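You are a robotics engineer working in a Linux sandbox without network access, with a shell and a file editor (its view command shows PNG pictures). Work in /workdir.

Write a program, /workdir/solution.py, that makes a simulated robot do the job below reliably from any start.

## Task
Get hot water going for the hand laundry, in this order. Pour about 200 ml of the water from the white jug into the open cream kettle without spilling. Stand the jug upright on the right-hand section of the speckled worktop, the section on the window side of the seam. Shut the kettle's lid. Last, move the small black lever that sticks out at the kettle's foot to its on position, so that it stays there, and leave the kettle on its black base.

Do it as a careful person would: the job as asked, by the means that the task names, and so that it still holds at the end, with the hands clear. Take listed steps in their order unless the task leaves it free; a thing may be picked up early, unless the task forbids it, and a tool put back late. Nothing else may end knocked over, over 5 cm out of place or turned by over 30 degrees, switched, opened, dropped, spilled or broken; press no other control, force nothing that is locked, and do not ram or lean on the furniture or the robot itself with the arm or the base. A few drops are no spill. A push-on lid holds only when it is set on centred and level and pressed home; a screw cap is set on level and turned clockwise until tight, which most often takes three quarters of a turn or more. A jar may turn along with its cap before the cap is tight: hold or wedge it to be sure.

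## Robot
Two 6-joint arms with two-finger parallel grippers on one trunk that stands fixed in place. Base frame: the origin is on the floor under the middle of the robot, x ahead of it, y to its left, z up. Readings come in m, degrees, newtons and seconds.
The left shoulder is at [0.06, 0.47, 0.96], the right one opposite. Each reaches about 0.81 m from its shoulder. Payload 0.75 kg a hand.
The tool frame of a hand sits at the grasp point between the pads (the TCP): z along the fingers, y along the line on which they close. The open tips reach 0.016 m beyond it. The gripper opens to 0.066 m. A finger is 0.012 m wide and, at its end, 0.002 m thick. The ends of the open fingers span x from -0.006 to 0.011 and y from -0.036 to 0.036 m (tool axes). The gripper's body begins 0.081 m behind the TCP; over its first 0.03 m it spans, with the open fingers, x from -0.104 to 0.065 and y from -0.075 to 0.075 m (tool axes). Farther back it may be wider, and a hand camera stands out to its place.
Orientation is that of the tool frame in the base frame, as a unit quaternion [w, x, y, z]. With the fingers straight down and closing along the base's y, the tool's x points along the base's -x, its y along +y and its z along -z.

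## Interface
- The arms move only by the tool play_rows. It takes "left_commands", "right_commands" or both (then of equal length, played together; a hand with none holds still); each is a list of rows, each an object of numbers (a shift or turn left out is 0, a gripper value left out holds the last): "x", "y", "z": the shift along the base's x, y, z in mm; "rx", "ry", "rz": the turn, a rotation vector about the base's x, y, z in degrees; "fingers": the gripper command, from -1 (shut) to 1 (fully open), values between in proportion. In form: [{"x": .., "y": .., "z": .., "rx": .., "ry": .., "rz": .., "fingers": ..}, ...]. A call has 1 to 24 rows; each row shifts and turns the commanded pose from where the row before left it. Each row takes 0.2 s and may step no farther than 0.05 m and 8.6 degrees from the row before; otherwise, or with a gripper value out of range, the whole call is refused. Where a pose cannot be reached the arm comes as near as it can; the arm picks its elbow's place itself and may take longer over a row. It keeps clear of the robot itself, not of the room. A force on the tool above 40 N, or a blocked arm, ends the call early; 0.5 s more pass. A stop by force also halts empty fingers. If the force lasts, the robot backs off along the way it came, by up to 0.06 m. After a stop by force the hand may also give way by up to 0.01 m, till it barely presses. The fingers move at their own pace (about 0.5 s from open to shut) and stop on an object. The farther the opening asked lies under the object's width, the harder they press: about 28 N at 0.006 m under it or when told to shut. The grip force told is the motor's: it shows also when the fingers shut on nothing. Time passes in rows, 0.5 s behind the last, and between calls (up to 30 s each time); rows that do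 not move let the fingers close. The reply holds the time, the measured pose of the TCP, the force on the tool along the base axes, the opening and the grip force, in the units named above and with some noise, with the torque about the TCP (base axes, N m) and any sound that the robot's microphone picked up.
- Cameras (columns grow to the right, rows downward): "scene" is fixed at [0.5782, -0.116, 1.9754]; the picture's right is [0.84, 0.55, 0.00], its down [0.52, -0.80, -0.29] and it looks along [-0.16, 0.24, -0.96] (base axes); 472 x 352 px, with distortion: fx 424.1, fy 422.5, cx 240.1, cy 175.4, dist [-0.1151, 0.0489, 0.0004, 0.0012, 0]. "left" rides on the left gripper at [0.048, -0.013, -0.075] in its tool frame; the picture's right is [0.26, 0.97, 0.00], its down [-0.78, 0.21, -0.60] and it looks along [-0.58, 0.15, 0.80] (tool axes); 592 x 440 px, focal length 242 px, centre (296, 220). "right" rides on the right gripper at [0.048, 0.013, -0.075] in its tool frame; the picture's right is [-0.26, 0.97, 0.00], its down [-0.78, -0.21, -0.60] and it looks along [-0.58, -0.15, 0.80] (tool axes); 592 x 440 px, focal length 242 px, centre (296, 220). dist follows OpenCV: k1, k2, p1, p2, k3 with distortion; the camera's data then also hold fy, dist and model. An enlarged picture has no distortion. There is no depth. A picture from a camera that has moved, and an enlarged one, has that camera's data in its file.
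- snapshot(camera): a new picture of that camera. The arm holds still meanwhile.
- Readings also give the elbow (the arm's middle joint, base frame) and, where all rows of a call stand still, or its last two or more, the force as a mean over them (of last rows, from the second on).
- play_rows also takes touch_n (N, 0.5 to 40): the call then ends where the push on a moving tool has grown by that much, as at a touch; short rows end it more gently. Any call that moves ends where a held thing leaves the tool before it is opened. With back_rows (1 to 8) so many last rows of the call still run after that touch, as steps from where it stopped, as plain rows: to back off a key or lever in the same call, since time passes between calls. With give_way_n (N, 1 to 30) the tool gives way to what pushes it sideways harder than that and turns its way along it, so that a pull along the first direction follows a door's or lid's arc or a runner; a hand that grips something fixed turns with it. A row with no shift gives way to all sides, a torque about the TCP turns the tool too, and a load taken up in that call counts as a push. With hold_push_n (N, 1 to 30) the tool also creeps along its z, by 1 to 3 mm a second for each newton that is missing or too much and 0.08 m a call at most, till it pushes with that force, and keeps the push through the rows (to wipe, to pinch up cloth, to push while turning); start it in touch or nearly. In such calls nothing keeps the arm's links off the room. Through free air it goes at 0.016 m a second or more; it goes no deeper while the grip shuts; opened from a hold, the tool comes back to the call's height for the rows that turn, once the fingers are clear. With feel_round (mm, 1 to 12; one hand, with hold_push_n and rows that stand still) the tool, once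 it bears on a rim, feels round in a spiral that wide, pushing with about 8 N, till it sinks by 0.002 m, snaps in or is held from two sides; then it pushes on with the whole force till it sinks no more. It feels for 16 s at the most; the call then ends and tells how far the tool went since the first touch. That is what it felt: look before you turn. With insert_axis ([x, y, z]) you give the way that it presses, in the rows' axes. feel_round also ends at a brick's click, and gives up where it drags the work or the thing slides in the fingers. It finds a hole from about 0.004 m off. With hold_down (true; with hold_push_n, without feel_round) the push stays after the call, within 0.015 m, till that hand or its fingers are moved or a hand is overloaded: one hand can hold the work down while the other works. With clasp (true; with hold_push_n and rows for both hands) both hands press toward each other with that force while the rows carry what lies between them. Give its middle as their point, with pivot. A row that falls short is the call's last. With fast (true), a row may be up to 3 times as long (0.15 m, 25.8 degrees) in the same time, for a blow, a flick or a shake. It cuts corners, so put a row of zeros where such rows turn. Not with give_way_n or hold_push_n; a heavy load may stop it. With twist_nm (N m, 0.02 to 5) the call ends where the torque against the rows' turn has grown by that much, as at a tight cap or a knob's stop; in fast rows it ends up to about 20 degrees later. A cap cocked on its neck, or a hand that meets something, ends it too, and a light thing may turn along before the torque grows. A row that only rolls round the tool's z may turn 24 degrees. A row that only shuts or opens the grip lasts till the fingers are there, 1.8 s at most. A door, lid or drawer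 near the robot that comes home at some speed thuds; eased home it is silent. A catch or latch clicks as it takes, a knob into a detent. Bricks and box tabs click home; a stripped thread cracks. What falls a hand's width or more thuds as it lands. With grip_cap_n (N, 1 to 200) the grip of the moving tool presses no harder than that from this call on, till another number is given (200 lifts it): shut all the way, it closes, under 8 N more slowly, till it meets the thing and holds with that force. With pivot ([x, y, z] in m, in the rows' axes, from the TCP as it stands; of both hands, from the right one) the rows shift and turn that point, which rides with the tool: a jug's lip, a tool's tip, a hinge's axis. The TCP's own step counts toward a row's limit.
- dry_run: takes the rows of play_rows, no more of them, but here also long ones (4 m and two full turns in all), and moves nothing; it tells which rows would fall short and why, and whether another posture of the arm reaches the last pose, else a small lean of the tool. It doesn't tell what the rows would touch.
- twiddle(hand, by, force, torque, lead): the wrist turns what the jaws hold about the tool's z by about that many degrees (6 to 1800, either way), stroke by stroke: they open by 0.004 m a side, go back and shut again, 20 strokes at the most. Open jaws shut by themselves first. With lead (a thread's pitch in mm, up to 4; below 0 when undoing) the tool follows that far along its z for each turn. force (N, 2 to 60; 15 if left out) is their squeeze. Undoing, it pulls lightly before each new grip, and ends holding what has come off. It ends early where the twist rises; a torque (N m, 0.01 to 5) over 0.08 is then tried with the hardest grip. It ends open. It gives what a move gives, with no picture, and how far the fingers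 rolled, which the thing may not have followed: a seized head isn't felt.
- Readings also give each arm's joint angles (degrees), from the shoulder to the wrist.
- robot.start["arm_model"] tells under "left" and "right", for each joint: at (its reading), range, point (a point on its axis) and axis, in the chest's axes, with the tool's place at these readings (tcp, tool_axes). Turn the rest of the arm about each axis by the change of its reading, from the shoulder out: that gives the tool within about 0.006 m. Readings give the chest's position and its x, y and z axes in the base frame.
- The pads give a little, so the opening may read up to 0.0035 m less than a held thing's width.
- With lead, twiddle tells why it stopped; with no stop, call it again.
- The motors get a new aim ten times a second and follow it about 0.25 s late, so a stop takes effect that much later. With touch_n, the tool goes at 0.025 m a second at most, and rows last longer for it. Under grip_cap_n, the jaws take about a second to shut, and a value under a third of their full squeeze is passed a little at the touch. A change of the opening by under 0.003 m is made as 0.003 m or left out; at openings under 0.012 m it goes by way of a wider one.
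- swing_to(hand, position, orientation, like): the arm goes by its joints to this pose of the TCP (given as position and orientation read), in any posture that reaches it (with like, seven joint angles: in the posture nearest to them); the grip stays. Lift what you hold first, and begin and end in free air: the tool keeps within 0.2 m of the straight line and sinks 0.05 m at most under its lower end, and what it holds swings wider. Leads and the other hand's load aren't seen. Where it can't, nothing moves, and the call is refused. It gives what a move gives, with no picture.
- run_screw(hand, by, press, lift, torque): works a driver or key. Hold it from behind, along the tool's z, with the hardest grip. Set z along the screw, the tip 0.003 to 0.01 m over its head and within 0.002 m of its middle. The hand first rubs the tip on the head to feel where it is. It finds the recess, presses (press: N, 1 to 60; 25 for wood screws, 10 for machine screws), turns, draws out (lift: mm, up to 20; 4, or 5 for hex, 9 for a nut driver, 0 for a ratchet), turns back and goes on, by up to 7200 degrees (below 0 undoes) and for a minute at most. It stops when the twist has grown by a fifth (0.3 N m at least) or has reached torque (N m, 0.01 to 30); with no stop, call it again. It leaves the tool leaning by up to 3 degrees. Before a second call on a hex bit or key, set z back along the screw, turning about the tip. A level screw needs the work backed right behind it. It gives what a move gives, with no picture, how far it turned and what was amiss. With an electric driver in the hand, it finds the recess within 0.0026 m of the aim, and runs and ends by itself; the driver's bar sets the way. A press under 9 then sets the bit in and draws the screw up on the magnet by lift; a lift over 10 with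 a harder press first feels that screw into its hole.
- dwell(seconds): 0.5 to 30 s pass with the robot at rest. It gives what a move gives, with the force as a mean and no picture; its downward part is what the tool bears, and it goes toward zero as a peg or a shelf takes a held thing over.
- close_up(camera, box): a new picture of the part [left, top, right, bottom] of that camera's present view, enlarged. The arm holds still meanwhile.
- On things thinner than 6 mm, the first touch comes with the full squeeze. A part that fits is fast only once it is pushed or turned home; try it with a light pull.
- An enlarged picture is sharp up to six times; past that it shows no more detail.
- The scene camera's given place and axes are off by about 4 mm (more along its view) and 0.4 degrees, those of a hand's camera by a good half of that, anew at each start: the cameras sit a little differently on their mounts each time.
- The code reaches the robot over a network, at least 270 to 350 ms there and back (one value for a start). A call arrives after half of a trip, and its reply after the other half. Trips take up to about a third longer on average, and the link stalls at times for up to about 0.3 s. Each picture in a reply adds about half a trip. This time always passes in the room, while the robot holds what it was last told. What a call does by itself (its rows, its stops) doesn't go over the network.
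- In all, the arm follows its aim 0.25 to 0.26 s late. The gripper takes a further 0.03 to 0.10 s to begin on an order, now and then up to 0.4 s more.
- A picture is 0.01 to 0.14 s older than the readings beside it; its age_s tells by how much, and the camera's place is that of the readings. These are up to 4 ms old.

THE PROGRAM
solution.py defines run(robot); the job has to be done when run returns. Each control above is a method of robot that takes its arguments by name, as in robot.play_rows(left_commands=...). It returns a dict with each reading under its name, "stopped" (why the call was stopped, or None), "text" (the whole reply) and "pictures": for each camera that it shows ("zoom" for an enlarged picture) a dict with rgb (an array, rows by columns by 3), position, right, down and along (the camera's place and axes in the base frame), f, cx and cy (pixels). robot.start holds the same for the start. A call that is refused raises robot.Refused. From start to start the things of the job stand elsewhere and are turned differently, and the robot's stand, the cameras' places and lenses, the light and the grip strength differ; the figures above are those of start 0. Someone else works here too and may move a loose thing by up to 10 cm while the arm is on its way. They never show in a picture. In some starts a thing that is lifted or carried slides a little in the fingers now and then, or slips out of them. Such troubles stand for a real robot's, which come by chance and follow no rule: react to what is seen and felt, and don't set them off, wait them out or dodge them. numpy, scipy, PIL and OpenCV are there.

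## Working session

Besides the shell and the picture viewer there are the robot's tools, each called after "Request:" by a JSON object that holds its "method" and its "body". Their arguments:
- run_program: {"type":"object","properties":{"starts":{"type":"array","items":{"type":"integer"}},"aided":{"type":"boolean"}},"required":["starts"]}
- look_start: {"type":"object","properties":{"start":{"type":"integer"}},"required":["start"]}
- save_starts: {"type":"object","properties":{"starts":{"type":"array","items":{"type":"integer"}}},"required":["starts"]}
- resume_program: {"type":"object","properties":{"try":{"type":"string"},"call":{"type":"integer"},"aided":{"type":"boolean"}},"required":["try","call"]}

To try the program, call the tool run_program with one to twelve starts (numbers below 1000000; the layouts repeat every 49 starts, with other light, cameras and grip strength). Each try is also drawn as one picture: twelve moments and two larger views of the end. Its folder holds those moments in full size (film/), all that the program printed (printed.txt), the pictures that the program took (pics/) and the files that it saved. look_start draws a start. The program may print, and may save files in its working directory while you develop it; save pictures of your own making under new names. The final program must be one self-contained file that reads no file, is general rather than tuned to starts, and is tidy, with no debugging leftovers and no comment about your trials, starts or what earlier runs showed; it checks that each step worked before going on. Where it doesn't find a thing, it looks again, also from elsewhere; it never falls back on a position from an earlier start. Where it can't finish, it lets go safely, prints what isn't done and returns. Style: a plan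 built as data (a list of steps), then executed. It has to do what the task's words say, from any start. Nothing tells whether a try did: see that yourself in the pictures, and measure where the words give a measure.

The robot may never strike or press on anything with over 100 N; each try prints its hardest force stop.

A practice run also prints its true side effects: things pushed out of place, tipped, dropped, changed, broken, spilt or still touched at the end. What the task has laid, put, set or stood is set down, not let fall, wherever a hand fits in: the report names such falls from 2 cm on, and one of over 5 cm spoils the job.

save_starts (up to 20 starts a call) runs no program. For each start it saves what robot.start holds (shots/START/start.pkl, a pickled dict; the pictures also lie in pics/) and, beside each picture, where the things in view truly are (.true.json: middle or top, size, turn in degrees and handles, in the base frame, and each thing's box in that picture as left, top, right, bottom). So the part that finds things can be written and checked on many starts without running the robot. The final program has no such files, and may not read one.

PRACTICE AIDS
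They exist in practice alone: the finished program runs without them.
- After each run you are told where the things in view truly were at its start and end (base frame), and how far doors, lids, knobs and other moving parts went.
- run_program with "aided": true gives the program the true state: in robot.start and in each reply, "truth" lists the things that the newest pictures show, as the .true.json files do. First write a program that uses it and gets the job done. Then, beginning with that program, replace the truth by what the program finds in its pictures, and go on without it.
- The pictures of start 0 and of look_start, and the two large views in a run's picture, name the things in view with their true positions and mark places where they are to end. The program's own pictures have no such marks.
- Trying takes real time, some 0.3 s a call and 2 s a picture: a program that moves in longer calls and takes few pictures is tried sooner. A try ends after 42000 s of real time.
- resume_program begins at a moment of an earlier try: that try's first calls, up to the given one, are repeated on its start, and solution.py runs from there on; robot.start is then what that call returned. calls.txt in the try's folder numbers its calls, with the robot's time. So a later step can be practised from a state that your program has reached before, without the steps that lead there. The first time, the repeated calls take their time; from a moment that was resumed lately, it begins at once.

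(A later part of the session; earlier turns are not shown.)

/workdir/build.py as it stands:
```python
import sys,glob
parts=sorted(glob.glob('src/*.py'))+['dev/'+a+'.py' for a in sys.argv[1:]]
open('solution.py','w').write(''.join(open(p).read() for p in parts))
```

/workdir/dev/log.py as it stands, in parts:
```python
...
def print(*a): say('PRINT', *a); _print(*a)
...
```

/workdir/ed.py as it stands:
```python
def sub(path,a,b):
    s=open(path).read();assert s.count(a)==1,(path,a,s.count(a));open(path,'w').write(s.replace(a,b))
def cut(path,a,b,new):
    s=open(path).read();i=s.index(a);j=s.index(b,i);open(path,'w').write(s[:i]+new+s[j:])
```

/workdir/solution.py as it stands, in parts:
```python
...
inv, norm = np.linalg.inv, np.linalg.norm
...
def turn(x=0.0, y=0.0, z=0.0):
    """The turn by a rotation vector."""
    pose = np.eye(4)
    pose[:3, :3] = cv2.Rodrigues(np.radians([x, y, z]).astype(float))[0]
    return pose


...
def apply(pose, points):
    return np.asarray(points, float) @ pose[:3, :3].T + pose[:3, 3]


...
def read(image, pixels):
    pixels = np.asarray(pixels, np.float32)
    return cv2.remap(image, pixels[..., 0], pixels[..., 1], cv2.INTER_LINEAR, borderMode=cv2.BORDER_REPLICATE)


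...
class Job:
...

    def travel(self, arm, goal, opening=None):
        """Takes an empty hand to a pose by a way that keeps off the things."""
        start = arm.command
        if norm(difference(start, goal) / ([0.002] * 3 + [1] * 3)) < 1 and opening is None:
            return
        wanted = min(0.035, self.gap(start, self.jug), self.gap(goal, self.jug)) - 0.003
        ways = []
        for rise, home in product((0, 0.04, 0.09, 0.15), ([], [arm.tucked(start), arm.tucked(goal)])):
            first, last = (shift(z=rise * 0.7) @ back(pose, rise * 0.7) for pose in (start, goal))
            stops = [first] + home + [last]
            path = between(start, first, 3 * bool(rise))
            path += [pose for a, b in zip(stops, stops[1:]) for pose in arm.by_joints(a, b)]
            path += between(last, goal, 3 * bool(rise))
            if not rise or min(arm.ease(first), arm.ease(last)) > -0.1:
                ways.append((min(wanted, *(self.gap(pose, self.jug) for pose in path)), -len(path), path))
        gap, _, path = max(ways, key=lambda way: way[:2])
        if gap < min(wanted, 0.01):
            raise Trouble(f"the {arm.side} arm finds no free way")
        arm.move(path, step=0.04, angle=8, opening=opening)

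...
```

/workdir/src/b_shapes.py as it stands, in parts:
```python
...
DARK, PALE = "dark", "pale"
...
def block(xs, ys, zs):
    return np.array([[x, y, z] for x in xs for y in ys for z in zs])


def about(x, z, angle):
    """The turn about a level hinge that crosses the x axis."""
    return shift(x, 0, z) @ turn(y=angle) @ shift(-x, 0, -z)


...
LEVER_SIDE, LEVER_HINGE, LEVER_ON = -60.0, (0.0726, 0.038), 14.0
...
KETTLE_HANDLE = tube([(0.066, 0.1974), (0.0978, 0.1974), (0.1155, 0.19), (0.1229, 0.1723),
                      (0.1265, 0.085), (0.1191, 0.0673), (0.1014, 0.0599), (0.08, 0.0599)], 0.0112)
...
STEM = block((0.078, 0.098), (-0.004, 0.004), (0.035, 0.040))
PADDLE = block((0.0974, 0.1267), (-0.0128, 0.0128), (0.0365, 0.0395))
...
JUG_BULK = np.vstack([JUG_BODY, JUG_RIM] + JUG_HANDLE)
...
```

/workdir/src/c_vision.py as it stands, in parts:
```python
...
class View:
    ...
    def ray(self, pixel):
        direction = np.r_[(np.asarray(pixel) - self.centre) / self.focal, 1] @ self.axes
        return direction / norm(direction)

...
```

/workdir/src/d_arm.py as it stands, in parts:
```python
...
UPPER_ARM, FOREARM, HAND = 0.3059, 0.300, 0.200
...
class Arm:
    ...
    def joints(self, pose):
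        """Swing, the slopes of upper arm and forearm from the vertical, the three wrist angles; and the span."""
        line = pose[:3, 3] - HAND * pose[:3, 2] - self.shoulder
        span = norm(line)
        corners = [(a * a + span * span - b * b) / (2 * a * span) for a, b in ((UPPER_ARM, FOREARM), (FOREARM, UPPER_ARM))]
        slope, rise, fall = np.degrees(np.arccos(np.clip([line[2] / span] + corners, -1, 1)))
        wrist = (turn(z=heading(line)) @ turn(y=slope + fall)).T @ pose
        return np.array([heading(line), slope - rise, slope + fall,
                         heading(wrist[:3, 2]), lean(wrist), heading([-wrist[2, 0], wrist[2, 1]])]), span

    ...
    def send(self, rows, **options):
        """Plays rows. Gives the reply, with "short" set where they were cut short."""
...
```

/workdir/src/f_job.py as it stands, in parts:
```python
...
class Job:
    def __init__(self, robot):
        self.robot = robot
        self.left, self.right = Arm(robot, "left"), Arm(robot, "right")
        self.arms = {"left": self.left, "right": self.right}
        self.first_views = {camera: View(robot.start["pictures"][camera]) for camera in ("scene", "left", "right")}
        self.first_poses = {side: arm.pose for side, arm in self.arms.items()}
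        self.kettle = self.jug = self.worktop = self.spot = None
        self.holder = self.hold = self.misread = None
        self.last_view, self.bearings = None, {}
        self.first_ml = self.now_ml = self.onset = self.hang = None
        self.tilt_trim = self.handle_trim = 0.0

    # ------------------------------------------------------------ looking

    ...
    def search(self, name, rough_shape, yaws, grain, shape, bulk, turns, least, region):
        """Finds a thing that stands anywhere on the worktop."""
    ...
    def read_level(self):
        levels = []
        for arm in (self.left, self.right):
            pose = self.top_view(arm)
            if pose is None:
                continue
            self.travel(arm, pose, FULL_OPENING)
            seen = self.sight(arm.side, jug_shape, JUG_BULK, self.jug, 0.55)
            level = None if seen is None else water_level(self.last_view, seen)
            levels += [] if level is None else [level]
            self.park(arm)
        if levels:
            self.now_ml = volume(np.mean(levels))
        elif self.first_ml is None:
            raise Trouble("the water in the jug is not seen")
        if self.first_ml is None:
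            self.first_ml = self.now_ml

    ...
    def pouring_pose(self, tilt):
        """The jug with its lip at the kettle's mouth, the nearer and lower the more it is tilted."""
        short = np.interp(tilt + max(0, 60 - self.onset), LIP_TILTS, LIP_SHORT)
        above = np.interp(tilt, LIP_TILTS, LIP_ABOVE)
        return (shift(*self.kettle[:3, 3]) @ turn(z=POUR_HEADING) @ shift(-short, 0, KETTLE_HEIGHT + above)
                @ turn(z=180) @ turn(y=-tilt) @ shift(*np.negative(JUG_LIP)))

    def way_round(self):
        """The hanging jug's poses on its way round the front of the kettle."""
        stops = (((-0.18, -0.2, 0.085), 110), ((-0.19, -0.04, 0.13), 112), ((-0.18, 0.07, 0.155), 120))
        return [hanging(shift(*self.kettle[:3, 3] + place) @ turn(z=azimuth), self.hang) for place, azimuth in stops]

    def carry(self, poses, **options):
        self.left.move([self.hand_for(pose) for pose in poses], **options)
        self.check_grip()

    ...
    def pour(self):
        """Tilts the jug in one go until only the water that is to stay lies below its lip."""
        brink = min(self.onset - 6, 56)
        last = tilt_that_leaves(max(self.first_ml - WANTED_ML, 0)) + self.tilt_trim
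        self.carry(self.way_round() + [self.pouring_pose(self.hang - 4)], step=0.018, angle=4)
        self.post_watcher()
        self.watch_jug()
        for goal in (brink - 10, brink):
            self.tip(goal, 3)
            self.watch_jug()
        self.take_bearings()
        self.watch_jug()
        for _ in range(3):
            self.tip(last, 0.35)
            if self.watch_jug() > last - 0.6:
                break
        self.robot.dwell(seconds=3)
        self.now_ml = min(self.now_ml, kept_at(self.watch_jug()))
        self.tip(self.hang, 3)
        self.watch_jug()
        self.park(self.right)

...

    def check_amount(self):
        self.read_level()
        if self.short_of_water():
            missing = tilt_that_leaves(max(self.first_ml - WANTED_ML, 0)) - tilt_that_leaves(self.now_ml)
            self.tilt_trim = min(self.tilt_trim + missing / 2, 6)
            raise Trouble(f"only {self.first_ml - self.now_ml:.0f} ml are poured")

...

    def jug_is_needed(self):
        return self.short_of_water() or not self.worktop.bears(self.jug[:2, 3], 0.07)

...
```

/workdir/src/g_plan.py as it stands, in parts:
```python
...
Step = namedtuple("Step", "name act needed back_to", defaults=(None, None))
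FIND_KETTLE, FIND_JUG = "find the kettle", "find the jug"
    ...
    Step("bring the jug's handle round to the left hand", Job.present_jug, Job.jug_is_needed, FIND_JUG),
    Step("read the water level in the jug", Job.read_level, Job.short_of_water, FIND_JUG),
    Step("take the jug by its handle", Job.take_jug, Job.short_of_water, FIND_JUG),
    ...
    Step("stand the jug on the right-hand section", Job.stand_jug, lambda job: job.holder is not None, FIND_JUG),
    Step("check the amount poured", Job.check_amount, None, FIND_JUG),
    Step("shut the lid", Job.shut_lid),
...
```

```bash
cd /workdir && cat src/a_geom.py src/b_shapes.py src/c_vision.py
```

```text
import re
from collections import Counter, namedtuple
from itertools import product

import cv2
import numpy as np
from scipy.spatial.transform import Rotation

inv, norm = np.linalg.inv, np.linalg.norm
UP = np.array([0.0, 0.0, 1.0])
WORKTOP = 0.77


# ---------------------------------------------------------------- poses (4 x 4, metres and degrees)

def shift(x=0.0, y=0.0, z=0.0):
    pose = np.eye(4)
    pose[:3, 3] = x, y, z
    return pose


def turn(x=0.0, y=0.0, z=0.0):
    """The turn by a rotation vector."""
    pose = np.eye(4)
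    pose[:3, :3] = cv2.Rodrigues(np.radians([x, y, z]).astype(float))[0]
    return pose


def aim(azimuth, pitch, roll=0.0):
    """A tool whose fingers point along azimuth and down by pitch; at roll 0 they close level."""
    return turn(z=azimuth) @ turn(y=90 + pitch) @ turn(z=roll)


def apply(pose, points):
    return np.asarray(points, float) @ pose[:3, :3].T + pose[:3, 3]


def wrap(angle):
    return (angle + 180.0) % 360.0 - 180.0


def heading(vector):
    return float(np.degrees(np.arctan2(vector[1], vector[0])))


def lean(pose):
    return float(np.degrees(np.arccos(np.clip(pose[2, 2], -1, 1))))


def difference(start, end):
    """The shift and the rotation vector, in base axes, that lead from start to end."""
    spin = Rotation.from_matrix(end[:3, :3] @ start[:3, :3].T).as_rotvec(degrees=True)
    return np.r_[end[:3, 3] - start[:3, 3], spin]


def moved(pose, step):
    """The pose shifted, and turned about its own origin, by a step as difference() gives it."""
    result = turn(*step[3:]) @ pose
    result[:3, 3] = pose[:3, 3] + step[:3]
    return result


def levelled(pose):
    return shift(*pose[:3, 3]) @ turn(z=heading(pose[:3, 0]))


# ---------------------------------------------------------------- shapes of the things
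# Each has its origin on the worktop under the body's axis and its x axis toward the handle.

DARK, PALE = "dark", "pale"
ROUND = np.radians(np.arange(0, 360, 5.0))


def ring(radius, z, x=0.0):
    return np.c_[x + radius * np.cos(ROUND), radius * np.sin(ROUND), np.full(len(ROUND), z)]


def ball(x, z, radius):
    k = np.arange(80) + 0.5
    height, spin = 1 - k / 40, k * 2.39996
    wide = np.sqrt(1 - height ** 2)
    return np.array([x, 0, z]) + radius * np.c_[wide * np.cos(spin), wide * np.sin(spin), height]


def tube(line, radius):
    return [np.vstack([ball(*a, radius), ball(*b, radius)]) for a, b in zip(line, line[1:])]


def block(xs, ys, zs):
    return np.array([[x, y, z] for x in xs for y in ys for z in zs])


def about(x, z, angle):
    """The turn about a level hinge that crosses the x axis."""
    return shift(x, 0, z) @ turn(y=angle) @ shift(-x, 0, -z)


FINGER = np.vstack([block((-0.006, 0.010), (-0.001, 0.004), (0.017,)),
                    block((-0.018, 0.014), (-0.001, 0.030), (-0.025,)),
                    block((-0.030, 0.022), (0.002, 0.050), (-0.035, -0.07))])
GRIPPER = [block((-0.106, -0.05), (-0.027, 0.027), (-0.125, -0.08)), block((-0.05, 0.03), (-0.045, 0.045), (-0.12, -0.07)),
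           block((-0.02, 0.018), (-0.035, 0.035), (-0.07, 0.0))]

JUG_HEIGHT, JUG_RADIUS, JUG_LIP = 0.145, 0.0588, (-0.070, 0.0, 0.145)
JUG_FLOOR, JUG_FLOOR_RADIUS, JUG_FLARE, JUG_POURING_RADIUS = 0.0035, 0.0478, 0.066, 0.0615
SPOUT = np.cos(np.minimum(np.abs(ROUND - np.pi) / np.radians(32), 1) * np.pi / 2) ** 2
JUG_RIM = ring(JUG_RADIUS + 0.0111 * SPOUT, 0.1445)
HANDLE_TOP = (0.073, 0.1297)
JUG_SPOUT = np.vstack([JUG_RIM[SPOUT > 0.01], ring(0.055, 0.095)[SPOUT > 0.01]])
JUG_BODY = np.vstack([ring(0.0505, 0.0008), ring(0.0601, 0.1435), ring(0.0592, 0.1448)])
JUG_HANDLE = tube([(0.0645, 0.1297), (0.0806, 0.1297), (0.0899, 0.1258), (0.0938, 0.1165),
                   (0.0903, 0.053), (0.0866, 0.044), (0.0775, 0.0402), (0.059, 0.0402)], 0.0054)


def jug_shape(eye):
    """The jug as seen from eye: its convex pieces from back to front, and the bright line of its rim."""
    handle = [("handle", PALE, piece) for piece in JUG_HANDLE]
    trunk = [("body", None, JUG_SPOUT), ("body", PALE, JUG_BODY)]
    mouth = [("mouth", None, JUG_RIM * [1.05, 1.05, 1])] if eye[2] > JUG_HEIGHT + 0.01 else []
    pieces = handle + trunk + mouth if eye[0] < 0.05 else trunk + handle + mouth
    return pieces, JUG_RIM if mouth else None


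def held_jug_shape(eye):
    """The jug from the side, without the top of its handle, which the hand hides."""
    handle = [("handle", PALE, piece) for piece in JUG_HANDLE[3:]]
    mouth = [("mouth", PALE, JUG_RIM * [1.02, 1.02, 1])] if eye[2] > JUG_HEIGHT else []
    return handle + [("body", None, JUG_SPOUT), ("body", PALE, JUG_BODY)] + mouth, None


def round_jug_shape(eye):
    """What the jug shows whichever way it is turned."""
    return [("body", PALE, JUG_BODY), ("mouth", None, ring(0.062, 0.1445))], ring(JUG_RADIUS, 0.1445)


KETTLE_HEIGHT, LID_HINGE, LID_OPEN = 0.212, (0.061, 0.215), 82.0
LEVER_SIDE, LEVER_HINGE, LEVER_ON = -60.0, (0.0726, 0.038), 14.0
KETTLE_BASE = np.vstack([ring(0.090, 0.0), ring(0.0895, 0.0248)])
KETTLE_MOUTH = ring(0.0593, KETTLE_HEIGHT)
KETTLE_BODY = np.vstack([ring(0.0796, 0.0334), KETTLE_MOUTH])
KETTLE_SPOUT = np.array([[x, side * y, KETTLE_HEIGHT] for side in (-1, 1)
                         for x, y in ((-0.0434, 0.0323), (-0.0765, 0.0112), (-0.0805, 0.001))])
KETTLE_HANDLE = tube([(0.066, 0.1974), (0.0978, 0.1974), (0.1155, 0.19), (0.1229, 0.1723),
                      (0.1265, 0.085), (0.1191, 0.0673), (0.1014, 0.0599), (0.08, 0.0599)], 0.0112)
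LID = np.maximum(np.vstack([ring(0.0579, 0.2118, -0.0011), ring(0.0579, 0.2185, -0.0011),
                            ring(0.03, 0.225, -0.0011)]), [-0.0457, -1, -1])
KNOB = np.vstack([ring(0.0116, 0.2367, -0.0145), ring(0.0116, 0.2407, -0.0145), ring(0.008, 0.2437, -0.0145)])
STEM = block((0.078, 0.098), (-0.004, 0.004), (0.035, 0.040))
PADDLE = block((0.0974, 0.1267), (-0.0128, 0.0128), (0.0365, 0.0395))
GAUGE = np.array([apply(turn(z=side), [radius, 0, z]) for side in (-113, -103, -93)
                  for radius, z in ((0.0778, 0.051), (0.0654, 0.161))])


def kettle_shape(lid=LID_OPEN, lever=0.0):
    """The kettle's shape with its lid and its lever at these angles."""
    sides = [("handle", DARK, piece) for piece in KETTLE_HANDLE]
    sides += [("lever", DARK, apply(turn(z=LEVER_SIDE) @ about(*LEVER_HINGE, lever), piece)) for piece in (STEM, PADDLE)]
    top = [("lid", DARK, apply(about(*LID_HINGE, lid), piece)) for piece in (LID, KNOB)]

    def shape(eye):
        near = [piece for piece in sides if piece[2].mean(0)[:2] @ eye[:2] > 0]
        far = [piece for piece in sides if piece[2].mean(0)[:2] @ eye[:2] <= 0]
        body = [("body", PALE, KETTLE_BODY)]
        if apply(turn(z=103), eye)[0] > 0.065 + 0.2 * norm(eye):
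            body.append(("gauge", DARK, GAUGE))
        if eye[2] > KETTLE_HEIGHT:
            body += [("mouth", DARK, KETTLE_MOUTH), ("mouth", DARK, KETTLE_SPOUT)] + near + top
        else:
            body = top + body + near
        return [("base", DARK, KETTLE_BASE)] + far + body, None

    return shape


JUG_BULK = np.vstack([JUG_BODY, JUG_RIM] + JUG_HANDLE)
KETTLE_BULK = np.vstack([points for _, _, points in kettle_shape()(UP)[0]])


# ---------------------------------------------------------------- fitting a shape to the edges in a picture

BRIGHTER_OUTSIDE, DARKER_OUTSIDE, EITHER, RIDGE = range(4)
Doubt = namedtuple("Doubt", "reach spread sides depths")
SCENE_DOUBT = Doubt(0.03, [0.03, 0.03, 0.01, 0.4, 0.4, 20], (0.0,), (0.0,))
HAND_DOUBT = Doubt(0.025, [0.04, 0.04, 0.04, 4, 4, 8], (-0.04, 0.0, 0.04), np.arange(-0.06, 0.061, 0.015))
HELD_SPREAD = [0.03, 0.03, 0.03, 4, 8, 0.02]


class View:
    """A picture with its camera. screens: convex sets of points that hide what lies behind them."""

    def __init__(self, picture, screens=()):
        self.rgb = np.ascontiguousarray(picture["rgb"])
        self.eye = np.array(picture["position"], float)
        self.axes = np.array([picture["right"], picture["down"], picture["along"]], float)
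        self.focal = np.array([picture["f"], picture.get("fy", picture["f"])], float)
        self.centre = np.array([picture["cx"], picture["cy"]], float) - 0.5
        self.dist = picture.get("dist")
        self.size = np.array(self.rgb.shape[1::-1])
        colour = self.rgb.astype(np.float32) + 12
        self.light = np.log(colour.mean(2))
        self.tint = cv2.GaussianBlur(np.log(colour[..., 2] / colour[..., 0]), (0, 0), 1.0)
        self.maps = {}
        self.free = np.ones(self.light.shape, np.uint8)
        for points in screens:
            self.paint(self.free, points, 0)

    def project(self, points):
        local = (np.asarray(points, float) - self.eye) @ self.axes.T
        flat = local[..., :2] / np.maximum(local[..., 2:], 1e-3)
        if self.dist is not None:
            r2 = np.minimum((flat ** 2).sum(-1, keepdims=True), 1.0)
            flat = flat * (1 + self.dist[0] * r2 + self.dist[1] * r2 ** 2)
        return flat * self.focal + self.centre

    def ray(self, pixel):
        direction = np.r_[(np.asarray(pixel) - self.centre) / self.focal, 1] @ self.axes
        return direction / norm(direction)

    def paint(self, image, points, value):
        """Fills the outline of a convex set of points; gives the numbers of the points on that outline."""
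        pixels = np.clip(self.project(points), -2e4, 2e4)
        hull = cv2.convexHull(pixels.astype(np.float32), returnPoints=False)[:, 0]
        cv2.fillConvexPoly(image, (pixels[hull] * 4).round().astype(np.int32), value, shift=2)
        return hull

    def holds(self, pixels, margin=0):
        u, v = np.moveaxis(np.clip(pixels, 0, self.size - 1).astype(int), -1, 0)
        return np.all((pixels >= margin) & (pixels < self.size - 1 - margin), axis=-1) & (self.free[v, u] > 0)

    def scale(self, point):
        """Pixels per metre at a point."""
        return self.focal[0] / max((point - self.eye) @ self.axes[2], 0.02)

    def edge_maps(self, shrink):
        """For each kind of edge and each of 16 directions, how much each pixel looks like it."""
        if shrink not in self.maps:
            small, free = (cv2.resize(image, None, fx=1 / shrink, fy=1 / shrink, interpolation=cv2.INTER_AREA)
                           for image in (self.light, self.free))
            small = cv2.GaussianBlur(small, (0, 0), 0.7)
            gx, gy = (cv2.Sobel(small, -1, dx, 1 - dx) / 8 for dx in (1, 0))
            xx, xy, yy = (cv2.Sobel(small, -1, dx, 2 - dx) / 4 for dx in (2, 1, 0))
            pale = np.clip((small - np.percentile(small, 85) + 1.0) / 0.4, 0, 1)
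            maps = np.zeros((4, 16) + small.shape, np.float32)
            for k in range(16):
                c, s = np.cos(k * np.pi / 8), np.sin(k * np.pi / 8)
                across, along = c * gx + s * gy, np.abs(c * gy - s * gx)
                crest = -(c * c * xx + 2 * c * s * xy + s * s * yy) - np.abs(s * s * xx - 2 * c * s * xy + c * c * yy)
                kinds = [(across - along, 0.08, 1), (-across - along, 0.08, 1),
                         (np.abs(across) - along, 0.015, np.roll(pale, (round(2 * s), round(2 * c)), (0, 1))),
                         (crest, 0.012, pale * np.roll(pale, (round(2 * s), round(2 * c)), (0, 1)))]
                for kind, (value, half, weight) in enumerate(kinds):
                    value = np.maximum(value, 0)
                    value = value / (value + half) * weight * free
                    maps[kind, k] = cv2.GaussianBlur(cv2.dilate(value, np.ones((2, 2))), (0, 0), 0.6)
            self.maps[shrink] = maps
        return self.maps[shrink]


def read(image, pixels):
    pixels = np.asarray(pixels, np.float32)
    return cv2.remap(image, pixels[..., 0], pixels[..., 1], cv2.INTER_LINEAR, borderMode=cv2.BORDER_REPLICATE)


def outline(view, shape, pose, spacing):
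    """The edges that a shape shows: their points (in its frame), normals in the picture, kinds and parts."""
    eye = apply(inv(pose), view.eye)
    pieces, ridge = shape(eye)
    labels = np.zeros(view.size[::-1], np.uint8)
    loops = [points[view.paint(labels, apply(pose, points), number)]
             for number, (_, _, points) in enumerate(pieces, 1)]
    parts = np.array(["room"] + [piece[0] for piece in pieces])
    dark = np.array([False] + [piece[1] == DARK for piece in pieces])
    found = []
    for number, loop in enumerate(loops + ([] if ridge is None else [ridge]), 1):
        loop = np.vstack([loop, loop[:1]])
        run = np.r_[0, np.cumsum(norm(np.diff(loop, axis=0), axis=1))]
        marks = np.arange(spacing / 2, run[-1], spacing)
        before, points, after = (np.stack([np.interp(marks + d, run, c, period=run[-1]) for c in loop.T], 1)
                                 for d in (-0.001, 0, 0.001))
        pixels = view.project(apply(pose, points))
        along = view.project(apply(pose, after)) - view.project(apply(pose, before))
        normals = np.c_[along[:, 1], -along[:, 0]] / (norm(along, axis=1, keepdims=True) + 1e-9)
        keep = view.holds(pixels, 4)
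        points, pixels, normals = points[keep], pixels[keep], normals[keep]
        inside, outside = (labels[tuple((pixels + d * normals).round().astype(int).T[::-1])] for d in (-2, 2))
        if number > len(pieces):
            keep, kinds, part = np.ones(len(points), bool), np.full(len(points), RIDGE), "rim"
        else:
            keep = (inside == number) & (outside < number) & (parts[outside] != parts[number])
            keep &= ~(dark[number] & dark[outside]) & (pieces[number - 1][1] is not None)
            kinds = np.where(dark[number], BRIGHTER_OUTSIDE, np.where(dark[outside], DARKER_OUTSIDE, EITHER))
            part = parts[number]
        found.append((points[keep], normals[keep], kinds[keep], np.full(keep.sum(), part)))
    return [np.concatenate(column) for column in zip(*found)]


def sweep(view, shape, pose, reach, grain):
    """Slides the shape's outline over the picture; gives the best score and the pose that goes with it."""
    points, normals, kinds, _ = outline(view, shape, pose, 4 * grain)
    if len(points) < 20:
        return 0.0, pose
    middle = apply(pose, points.mean(0))
    scale = view.scale(middle)
    shrink = max(1.0, 2 ** (round(2 * np.log2(scale * grain)) / 2))
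    maps = view.edge_maps(shrink)
    n = int(reach * scale / shrink) + 1
    total = np.zeros((2 * n + 1, 2 * n + 1), np.float32)
    cells = ((view.project(apply(pose, points)) + 0.5) / shrink).astype(int)
    directions = np.round(np.arctan2(normals[:, 1], normals[:, 0]) * 8 / np.pi).astype(int) % 16
    for (u, v), kind, k in zip(cells, kinds, directions):
        patch = maps[kind, k, max(v - n, 0):v + n + 1, max(u - n, 0):u + n + 1]
        top, left = max(n - v, 0), max(n - u, 0)
        total[top:top + patch.shape[0], left:left + patch.shape[1]] += patch
    v, u = np.unravel_index(total.argmax(), total.shape)
    slide = np.array([u - n, v - n]) * shrink / scale @ view.axes[:2]
    return float(total.max()) / max(len(points), 0.1 / grain), shift(*slide) @ pose


def nearest_edges(view, pixels, normals, kinds, width, ridge_px):
    """Along each normal, the offset of the likeliest edge within width, and how clear that edge is."""
    step = max(0.5, width / 12)
    offsets = np.arange(-20, 21) * step
    tangents = normals[:, ::-1] * [-1, 1]

    def profile(image, extra):
        line = pixels[:, None] + (offsets + extra[:, None])[..., None] * normals[:, None]
        return sum(read(image, line + k * tangents[:, None]) for k in (-3, -1.5, 0, 1.5, 3)) / 5

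    gap = np.where(kinds == RIDGE, np.maximum(ridge_px, 1.3), max(1.0, step))
    before, middle, after = (profile(view.light, k * gap) for k in (-1, 0, 1))
    rise = after - before
    change = np.hypot(rise, 1.5 * (profile(view.tint, gap) - profile(view.tint, -gap)))
    crest = middle - (before + after) / 2 - 0.25 * np.abs(rise)
    value = np.choose(kinds[:, None], [rise / 0.2, -rise / 0.2, change / 0.08, crest / 0.04])
    value = np.maximum(value, 0)
    peak = (value >= np.roll(value, 1, 1)) & (value > np.roll(value, -1, 1)) & (np.abs(offsets) <= width)
    clear = peak * value / (value + 1)
    best = np.clip((clear * np.exp(-0.5 * (offsets / (0.7 * width)) ** 2)).argmax(1), 1, len(offsets) - 2)
    rows = np.arange(len(best))
    low, top, high = (value[rows, best + k] for k in (-1, 0, 1))
    between = np.clip(0.5 * (high - low) / np.maximum(2 * top - low - high, 1e-6), -0.5, 0.5)
    return offsets[best] + between * step, clear[rows, best]


def fit(view, shape, pose, spread, prior):
    """Draws a pose onto the edges in a view. spread: how far it may lie from prior (m, degrees).
    Gives the pose and, for each part, the share of its outline that met a clear edge."""
    nudges = np.diag([1e-4] * 3 + [0.05] * 3)
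    for width in (0.008, 0.005, 0.003, 0.002, 0.0015, 0.0015):
        points, normals, kinds, parts = outline(view, shape, pose, 0.003)
        if len(points) == 0:
            return pose, {"all": 0.0}
        world = apply(pose, points)
        pixels = view.project(world)
        scales = view.focal[0] / np.maximum((world - view.eye) @ view.axes[2], 0.02)
        scale = np.median(scales)
        offsets, clear = nearest_edges(view, pixels, normals, kinds, max(2.0, width * scale), 0.002 * scales)
        slopes = np.stack([((view.project(apply(moved(pose, d), points)) - pixels) * normals).sum(1) / d.sum()
                           for d in nudges], 1)
        noise = max(0.6, 0.25 * width * scale)
        step, stiffness = np.zeros(6), np.diag(1 / np.square(spread))
        stiffness[3:, 3:] = pose[:3, :3] @ stiffness[3:, 3:] @ pose[:3, :3].T
        for _ in range(6):
            miss = (offsets - slopes @ step) / noise
            weight = 0.2 * clear ** 2 / noise ** 2 / (1 + (miss / 1.5) ** 2) ** 2
            step = np.linalg.solve(slopes.T * weight @ slopes + stiffness,
                                   slopes.T * weight @ offsets + stiffness @ difference(pose, prior))
        pose = moved(pose, step)
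    met = (np.abs(miss) < 2) & (clear > 0.4)
    shares = {str(part): float(met[parts == part].mean()) for part in np.unique(parts)}
    return pose, {"all": float(met.sum() / max(len(met), 120)), **shares}


def stood(view, pose, level):
    """The pose slid along the line of sight until it stands at this level."""
    sight = pose[:3, 3] + 0.1 * UP - view.eye
    return shift(*(sight * (level - pose[2, 3]) / min(sight[2], -0.02))) @ pose


def scan(view, shape, yaws, grain):
    """The likeliest places of a shape anywhere on the worktop, best first."""
    found = []
    for x, y, yaw in product(np.arange(0.25, 0.71, 0.11), np.arange(-0.33, 0.56, 0.11), yaws):
        pose = shift(x, y, WORKTOP) @ turn(z=yaw)
        if view.holds(view.project(pose[:3, 3] + 0.1 * UP), -40):
            score, pose = sweep(view, shape, pose, 0.06, grain)
            found.append((score, stood(view, pose, WORKTOP)))
    places = []
    for _, pose in sorted(found, key=lambda entry: -entry[0]):
        if all(norm(pose[:2, 3] - other[:2, 3]) > 0.05 for other in places):
            places.append(pose)
    return places[:6]


def best(fits):
    return max(fits, key=lambda result: result[1]["all"])


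def refine(view, shape, starts, reach, grain, spread, prior=None):
    """Sweeps from each start and draws the likeliest few onto the edges."""
    swept = sorted((sweep(view, shape, pose, reach, grain) for pose in starts), key=lambda entry: -entry[0])
    return [fit(view, shape, pose, spread, pose if prior is None else prior) for _, pose in swept[:5]]


def displaced(view, pose, depth, right=0.0, down=0.0):
    """The pose shifted along the line of sight and across the picture."""
    sight = pose[:3, 3] + 0.1 * UP - view.eye
    return shift(*depth * sight / norm(sight) + [right, down] @ view.axes[:2]) @ pose


def match(view, shape, guess, doubt, turns=(0,)):
    """The best fit of a shape near a guess, starting from these turns."""
    reach, spread, sides, depths = doubt
    prior = guess if len(turns) == 1 else None
    starts = [displaced(view, guess @ turn(z=yaw), *offset) for yaw, *offset in product(turns, depths, sides, sides)]
    first = best(refine(view, shape, starts, reach, 0.002 if len(depths) == 1 else 0.003, spread, prior))
    near = shift(*first[0][:3, 3] - guess[:3, 3]) @ guess @ turn(z=heading((inv(guess) @ first[0])[:3, 0]))
    starts = [displaced(view, near @ turn(z=yaw), depth / 2.5) for yaw, depth in product((-10, -5, 0, 5, 10), depths)]
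    return best([first] + refine(view, shape, starts, 0.02, 0.002, spread, prior))


def match_held(view, guess):
    """The best fit of the held jug, which may have tipped in the fingers. Its spin about its own axis is kept."""
    def merit(result):
        pose, shares = result
        ranges = [norm(apply(jug, [HANDLE_TOP[0], 0, HANDLE_TOP[1]]) - view.eye) for jug in (guess, pose)]
        return shares["all"] - 0.006 * norm(difference(guess, pose)[3:]) - min(4 * abs(ranges[1] - ranges[0]), 0.08)

    _, _, sides, depths = HAND_DOUBT
    starts = [displaced(view, guess @ about(*HANDLE_TOP, -slip), *offset)
              for slip, *offset in product(range(-12, 25, 6), depths, sides, sides)]
    fits = refine(view, held_jug_shape, starts, 0.025, 0.002, HELD_SPREAD)
    fits += refine(view, held_jug_shape, [guess], 0.012, 0.002, HELD_SPREAD)
    starts = [displaced(view, max(fits, key=merit)[0] @ turn(aside, slip), depth)
              for slip, aside, depth in product((-3, 0, 3), (-3, 0, 3), (-0.008, 0, 0.008))]
    return max(fits + refine(view, held_jug_shape, starts, 0.012, 0.002, HELD_SPREAD), key=merit)
```

```bash
cd /workdir && sed -n 225,250p src/f_job.py; cat dev/log.py | head -80; cat dev/tail.py; ls runs | tail -30
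```

```text
                                  range(-30, 31, 10), 0.42, None)

    def find_jug(self):
        self.park(self.left, self.right)
        region = apply(shift(*self.kettle[:3, 3]), block((-0.27, 0.12), (-0.52, -0.05), (0, JUG_HEIGHT)))
        self.jug = self.search("jug", round_jug_shape, [0], 0.0025, jug_shape, JUG_BULK, range(0, 360, 15), 0.66, region)
        self.park(self.left, self.right)

    def confirm_jug(self):
        before = self.jug
        self.find_jug()
        if norm(difference(before, self.jug) / ([0.01] * 3 + [10] * 3)) > 1:
            raise Trouble("the jug has been moved")

    def choose_spot(self):
        """A clear place for the jug, well inside the right-hand section and near both arms."""
        for camera in self.lookouts():
            self.worktop = Worktop(self.view(camera), [apply(self.kettle, KETTLE_BULK), apply(self.jug, JUG_BULK)])
            if self.worktop.found:
                break
        else:
            raise Trouble("the worktop's seam is not seen")
        self.park(self.left, self.right)
        best = np.array([max(self.worktop.front + 0.14, 0.43), self.worktop.seam - 0.225])
        places = [best + d for d in product(np.arange(0, 0.07, 0.02), np.arange(-0.08, 0.05, 0.02))]
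        place = min(places, key=lambda p: norm(p - best) + 3 * self.worktop.clutter(p, 0.105))

import pickle, traceback
np.set_printoptions(suppress=True, linewidth=200)
D = dict(n=0, truth={}, fits=[], calls=[], job=None)
LINES = []
def say(*a):
    LINES.append(str(D['n']) + ' ' + ' '.join(str(x) for x in a))
def dd(A, B): return (difference(A, B) * [1e3, 1e3, 1e3, 1, 1, 1]).round(1)
class Spy:
    def __init__(s, r):
        s._r = r; s.start = dict(r.start); s.Refused = r.Refused
        if not s.start.get('pictures') or len(s.start['pictures']) < 3:
            s.start['pictures'] = {c: r.snapshot(camera=c)['pictures'][c] for c in ('scene', 'left', 'right')}
        if 'left_position' not in s.start: s.start.update({k: v for k, v in r.dwell(seconds=0.5).items() if k != 'pictures'})
        D['truth'].update({t['name']: t for t in s.start.get('truth', [])})
    def __getattr__(s, name):
        def f(**k):
            r = getattr(s._r, name)(**k); D['n'] += 1
            D['truth'].update({t['name']: t for t in r.get('truth', [])})
            if 'left_position' in r:
                ex = [l for l in r['text'].split('\n') if not l.startswith(('left_', 'right_', 'chest', 'time', 'left joints', 'right joints', 'truth'))]
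                ex = [e[:220] for e in ex if e.strip() and 'mean' not in e and not e.startswith('stops so far')]
                if ex or r['stopped']: say('   TEXT', r['stopped'], ex)
                D['calls'].append((D['n'], name, k, {a: b for a, b in r.items() if a != 'pictures'}))
            return r
        return f
def jug_truth():
    j = D['truth'].get('white jug')
    return j and shift(*j['centre']) @ turn(z=j['yaw']) @ turn(y=-j['tilt']) @ shift(-.0205, 0, -.0725)
_View_init = View.__init__
def _vi(s, picture, screens=()):
    _View_init(s, picture, screens); s.src = (picture, screens); s.n = D['n']
View.__init__ = _vi
_match = match
def match(view, shape, guess, *a, **k):
    P, S = _match(view, shape, guess, *a, **k)
    import sys
    caller = sys._getframe(1).f_code.co_name
    if caller != 'search':
        isjug = shape in (jug_shape, held_jug_shape)
        j = D['truth'].get('white jug')
        D['fits'].append(dict(n=view.n, src=view.src, jug=isjug, guess=guess, args=[tuple(x) for x in a], pose=P, shares=S, truth=j, angles=getattr(shape,'angles',())))
        say('  match', 'jug' if isjug else 'kettle', sys._getframe(2).f_code.co_name, dd(guess, P), ' '.join(f'{k} {v:.2f}' for k, v in S.items()))
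    return P, S
_mh = match_held
def match_held(view, guess):
    P, S = _mh(view, guess)
    D['fits'].append(dict(n=view.n, src=view.src, jug=True, held=True, guess=guess, pose=P, shares=S, truth=D['truth'].get('white jug'), bearings=D['job'].bearings))
    say('  match held', dd(guess, P), ' '.join(f'{k} {v:.2f}' for k, v in S.items()))
    return P, S
_ks = kettle_shape
def kettle_shape(*a):
    f = _ks(*a); f.angles = a; return f
_wl = water_level
def water_level(v, j):
    h = _wl(v, j); say('  level', h and round(h * 1e3, 1), h and round(volume(h))); return h
def spy(cls, name, after):
    old = getattr(cls, name)
    def new(s, *a, **k):
        r = old(s, *a, **k); after(s, r, *a); return r
    new.__name__ = name
    setattr(cls, name, new)
def tj():
    j = D['truth'].get('white jug'); return j and (j['centre'], j['yaw'], j['tilt'], j['foot_top_z'])
def peek(job):
    if job.robot.start.get('truth'): job.view('scene')
    return tj()
def st(a): return f"{a.side[0]} p {(a.pose[:3,3]*1e3).round(0)} lag {dd(a.command, a.pose)} F {a.force.round(0)} w {a.opening}"
spy(Job, 'search', lambda s, r, *a: say('found', a[0], r[:3, 3].round(3), round(heading(r[:3, 0])), 'true', jug_truth() is not None and a[0] == 'jug' and dd(jug_truth(), r)))
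spy(Job, 'best_stroke', lambda s, r: say('stroke', r[0].side, 'side', round(heading(r[1][:3, 3])), 'pitch', round(lean(r[1]) - 90), 'angle', round(r[2])))
spy(Job, 'take_over', lambda s, r, arm, *a: say('seized', st(arm), peek(s)))
spy(Job, 'let_go', lambda s, r: say('let go', peek(s)))
def wj(s, r):
    J = s.held_jug(); c = apply(J, [.0205, 0, .0725])
    say('watch', round(r, 1), 'est', c.round(3), round(heading(J[:3, 0])), round(lean(J), 1), 'true', tj(), st(s.left))
spy(Job, 'watch_jug', wj)
_send = Arm.send
def send(s, rows, **k):
    import sys
    r = _send(s, rows, **k); f = sys._getframe(1); names = []
D['extra'] = []
def shot(s, tag, camera, around, margin):
    v = s.view(camera, around, margin); D['extra'].append((tag, D['n'], v.src, s.kettle))
def floor(s): shot(s, 'floor', 'scene', apply(s.kettle, ring(0.2, 0)), 0.0)
PLAN.insert(5, Step('floor', floor)); PLAN.insert(-4 + 1, Step('floor2', floor))
021_start37
021_start38
021_start39
021_start5
022_start0
022_start17
022_start2
022_start21
022_start32
022_start33
022_start35
022_start36
022_start37
022_start39
022_start5
022_start8
023_start2
024_start2
025_start0
025_start1
025_start10
025_start13
025_start15
025_start19
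025_start2
025_start26
025_start35
025_start36
025_start39
025_start5
```

```bash
cd /workdir && cp -r src src_025 && cat > e40.py <<'EOF'
from ed import *
f='src/f_job.py'
sub(f,'''        self.tilt_trim = self.handle_trim = 0.0
''','''        self.tilt_trim = self.handle_trim = 0.0
        self.level_known = False
''')
sub(f,'''        if self.first_ml is None:
            self.first_ml = self.now_ml
''','''        if self.first_ml is None:
            self.first_ml = self.now_ml
        self.level_known = True
''')
sub(f,'''        self.carry(self.way_round() + [self.pouring_pose(self.hang - 4)], step=0.018, angle=4)
''','''        self.level_known = False
        self.carry(self.way_round() + [self.pouring_pose(self.hang - 4)], step=0.018, angle=4)
''')
sub(f,'''    def check_amount(self):
        self.read_level()
''','''    def check_amount(self):
''')
sub(f,'''    def jug_is_needed(self):
''','''    def level_is_needed(self):
        return not self.level_known

    def jug_is_needed(self):
''')
g='src/g_plan.py'
sub(g,'''Job.read_level, Job.short_of_water, FIND_JUG),''','''Job.read_level, Job.level_is_needed, FIND_JUG),''')
sub(g,'''    Step("check the amount poured"''','''    Step("read the level that is left", Job.read_level, Job.level_is_needed, FIND_JUG),
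    Step("check the amount poured"''')
EOF
python e40.py; python build.py; awk 'length>120 {print FILENAME": "FNR": "length}' src/*.py; python -m pyflakes solution.py 2>&1 | head; grep -n "\.force" src/*.py dev/*.py | head
```

```text
src/b_shapes.py: 37: 123
src/b_shapes.py: 93: 121
src/d_arm.py: 42: 123
src/f_job.py: 231: 121
python3.13: No module named pyflakes
src/d_arm.py:33:        self.force = np.array(reply[self.side + "_ft_force"], float)
dev/log.py:68:def st(a): return f"{a.side[0]} p {(a.pose[:3,3]*1e3).round(0)} lag {dd(a.command, a.pose)} F {a.force.round(0)} w {a.opening}"
```

```bash
cd /workdir && cat > e41.py <<'EOF'
from ed import *
sub('src/b_shapes.py','''GRIPPER = [block((-0.106, -0.05), (-0.027, 0.027), (-0.125, -0.08)), block((-0.05, 0.03), (-0.045, 0.045), (-0.12, -0.07)),
''','''GRIPPER = [block((-0.106, -0.05), (-0.027, 0.027), (-0.125, -0.08)),
           block((-0.05, 0.03), (-0.045, 0.045), (-0.12, -0.07)),
''')
sub('src/b_shapes.py','''    sides = [("handle", DARK, piece) for piece in KETTLE_HANDLE]
    sides += [("lever", DARK, apply(turn(z=LEVER_SIDE) @ about(*LEVER_HINGE, lever), piece)) for piece in (STEM, PADDLE)]
''','''    rocked = turn(z=LEVER_SIDE) @ about(*LEVER_HINGE, lever)
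    sides = [("handle", DARK, piece) for piece in KETTLE_HANDLE]
    sides += [("lever", DARK, apply(rocked, piece)) for piece in (STEM, PADDLE)]
''')
sub('src/d_arm.py','''        corners = [(a * a + span * span - b * b) / (2 * a * span) for a, b in ((UPPER_ARM, FOREARM), (FOREARM, UPPER_ARM))]
''','''        corners = [(a * a + span * span - b * b) / (2 * a * span)
                   for a, b in ((UPPER_ARM, FOREARM), (FOREARM, UPPER_ARM))]
''')
sub('src/d_arm.py','''        self.force = np.array(reply[self.side + "_ft_force"], float)
''','')
sub('dev/log.py',''' F {a.force.round(0)}''','')
sub('src/f_job.py','''        self.jug = self.search("jug", round_jug_shape, [0], 0.0025, jug_shape, JUG_BULK, range(0, 360, 15), 0.66, region)
''','''        self.jug = self.search("jug", round_jug_shape, [0], 0.0025, jug_shape, JUG_BULK,
                               range(0, 360, 15), 0.66, region)
''')
EOF
python e41.py; python build.py; awk 'length>120' solution.py; python - <<'EOF'
import ast,re,collections
s=open('/workdir/solution.py').read()
t=ast.parse(s)
names=set()
for n in ast.walk(t):
    if isinstance(n,(ast.FunctionDef,ast.ClassDef)): names.add(n.name)
    if isinstance(n,ast.Name) and isinstance(n.ctx,ast.Store): names.add(n.id)
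    if isinstance(n,ast.Attribute) and isinstance(n.ctx,ast.Store): names.add(n.attr)
    if isinstance(n,ast.arg): names.add(n.arg)
    if isinstance(n,ast.alias): names.add(n.asname or n.name)
for n in sorted(names):
    c=len(re.findall(r'\b'+n+r'\b',s))
    if c<2: print(n,c)
import importlib.util
sp=importlib.util.spec_from_file_location('s','/workdir/solution.py'); m=importlib.util.module_from_spec(sp); sp.loader.exec_module(m); print([x.name for x in m.PLAN])
EOF
grep -n "options" solution.py
```

```text
ray 1
['find the kettle', 'find the jug', 'choose a clear place on the right-hand section', "bring the jug's handle round to the left hand", 'read the water level in the jug', 'take the jug by its handle', 'pour about 200 ml into the kettle', 'stand the jug on the right-hand section', 'read the level that is left', 'check the amount poured', 'shut the lid', 'switch the kettle on', 'take the hands away']
506:    def send(self, rows, **options):
508:        reply = self.robot.play_rows(**{self.side + "_commands": rows}, **options)
517:    def follow(self, poses, step=0.03, angle=7.0, opening=None, **options):
529:            reply = self.send(rows[first:first + 24], **options)
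534:    def move(self, poses, **options):
535:        reply = self.follow(poses, **options)
993:    def carry(self, poses, **options):
994:        self.left.move([self.hand_for(pose) for pose in poses], **options)
```

```bash
cd /workdir && grep -n "\.ray(" *.py dev/*.py | head -5; cat > e42.py <<'EOF'
from ed import *
sub('src/c_vision.py','''    def ray(self, pixel):
        direction = np.r_[(np.asarray(pixel) - self.centre) / self.focal, 1] @ self.axes
        return direction / norm(direction)

''','')
d='src/d_arm.py'
sub(d,'def send(self, rows, **options):','def send(self, rows):')
sub(d,'''"_commands": rows}, **options)''','''"_commands": rows})''')
sub(d,'opening=None, **options):','opening=None):')
sub(d,'rows[first:first + 24], **options)','rows[first:first + 24])')
EOF
python e42.py; python build.py; grep -n "touch_n\|grip_cap\|give_way" solution.py; cat gauge.py; cat rp.py; cat wet.py
```

```text
from show import *
import sys
def gauge(run,draw=None):
    F=[f for f in load(run)['fits'] if not f['jug'] and 'gauge' in f['shares'] and f['src'][1]!=()]
    ns=sorted({f['n'] for f in F})[-2:];out=[]
    for n in ns:
        f=[f for f in F if f['n']==n][-1];v=View(*f['src']);P=f['pose']
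        A=np.radians(np.arange(-120,-86,.2));Z=np.arange(.13,0.04,-.0002);ZZ,AA=np.meshgrid(Z,A,indexing='ij');R=.0796-(ZZ-.0334)*.1137
        im=read(v.rgb,v.project(apply(P,np.stack([R*np.cos(AA),R*np.sin(AA),ZZ],-1))))
        if draw is not None: draw.append(cv2.convertScaleAbs(im[...,::-1],alpha=1.6))
        g=im.astype(float);col=cv2.blur(g[100:180].mean((0,2))[None],(15,1))[0];c=20+col[20:-20].argmax() if False else None
        m=(g[...,1]-g[...,0])[100:180].mean(0)+g[100:180].mean((0,2))*0.3;cc=g[100:180].mean((0,2));inner=np.where(cc<(cc[:5].mean()+cc.min())/2)[0];cc=g[230:280].mean((0,2));d0=np.diff(cv2.blur(cc[None],(5,1))[0]);lo=int(100+d0[100:160].argmax())-100
        prof=cv2.GaussianBlur(g[:,lo+18:lo+42].mean((1,2))[:,None],(1,0),0,sigmaY=1.5)[:,0]
        def peak(z0,z1):
            i=np.where((Z>z0)&(Z<z1))[0];w=np.maximum(prof[i]-(prof[i].max()+np.median(prof[i]))/2,0);return (Z[i]*w).sum()/w.sum()
        z10,z15=peak(.08,.096),peak(.114,.129)
        d=np.gradient(prof);i=np.where((Z>z10-.030)&(Z<z10-.008))[0];zw=Z[i[d[i].argmin()]]
        out.append((float(round((z15-z10)*1e3,1)),round(1000+(zw-z10)*1e3*16.2)))
    return out
if __name__=='__main__':
    ims=[];lab=[]
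    for r in sys.argv[1:]:
        print(r,gauge(r,ims));lab+=[r[4:]]*2
    mont(ims,'v/a.png',10,0.9,lab)
from base import *
import json
def pics(run):
    out=[]
    for p in sorted(glob.glob(f'runs/{run}/pics/*.json')):
        if p.endswith('true.json'): continue
        d=json.load(open(p)); d['name']=p.split('/')[-1][:-5]; d['path']=p[:-5]+'.png'; out.append(d)
    return out
def full(d):
    d=dict(d); d['rgb']=cv2.imread(d['path'])[...,::-1].copy(); return d
import sys,pickle,cv2,numpy as np
def floors(run): return [e for e in pickle.load(open(f'runs/{run}/log.pkl','rb'))['extra'] if e[0]=='floor']
def L(e): return np.log(e[2][0]['rgb'].astype(np.float32).mean(2)+5)
def wet(a,b):
    d=L(b)-L(a);d=cv2.GaussianBlur(d,(0,0),1.3);d=d-cv2.medianBlur((d*400+128).clip(0,255).astype(np.uint8),31).astype(np.float32)/400+128/400
    ok=cv2.erode(((L(a)>np.log(110))&(L(b)>np.log(100))).astype(np.uint8),np.ones((7,7)))>0
    ok[-30:,280:400]=0;ok[:,:16]=0
    d=-d*ok;m=d>0.018
    return (d*m).sum(),cv2.connectedComponents(m.astype(np.uint8))[0]-1,np.clip(d*3000,0,255).astype(np.uint8)
if __name__=='__main__':
    ref=floors(sys.argv[1])[-2];ims=[]
    for r in sys.argv[1:]:
        s,n,im=wet(ref,floors(r)[-1]);print(r,round(s,1),n);cv2.putText(im,r,(5,20),0,.6,255,1);ims.append(im)
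    while len(ims)%3: ims.append(0*ims[0])
    cv2.imwrite('v/a.png',np.vstack([np.hstack(ims[i:i+3]) for i in range(0,len(ims),3)]))
```

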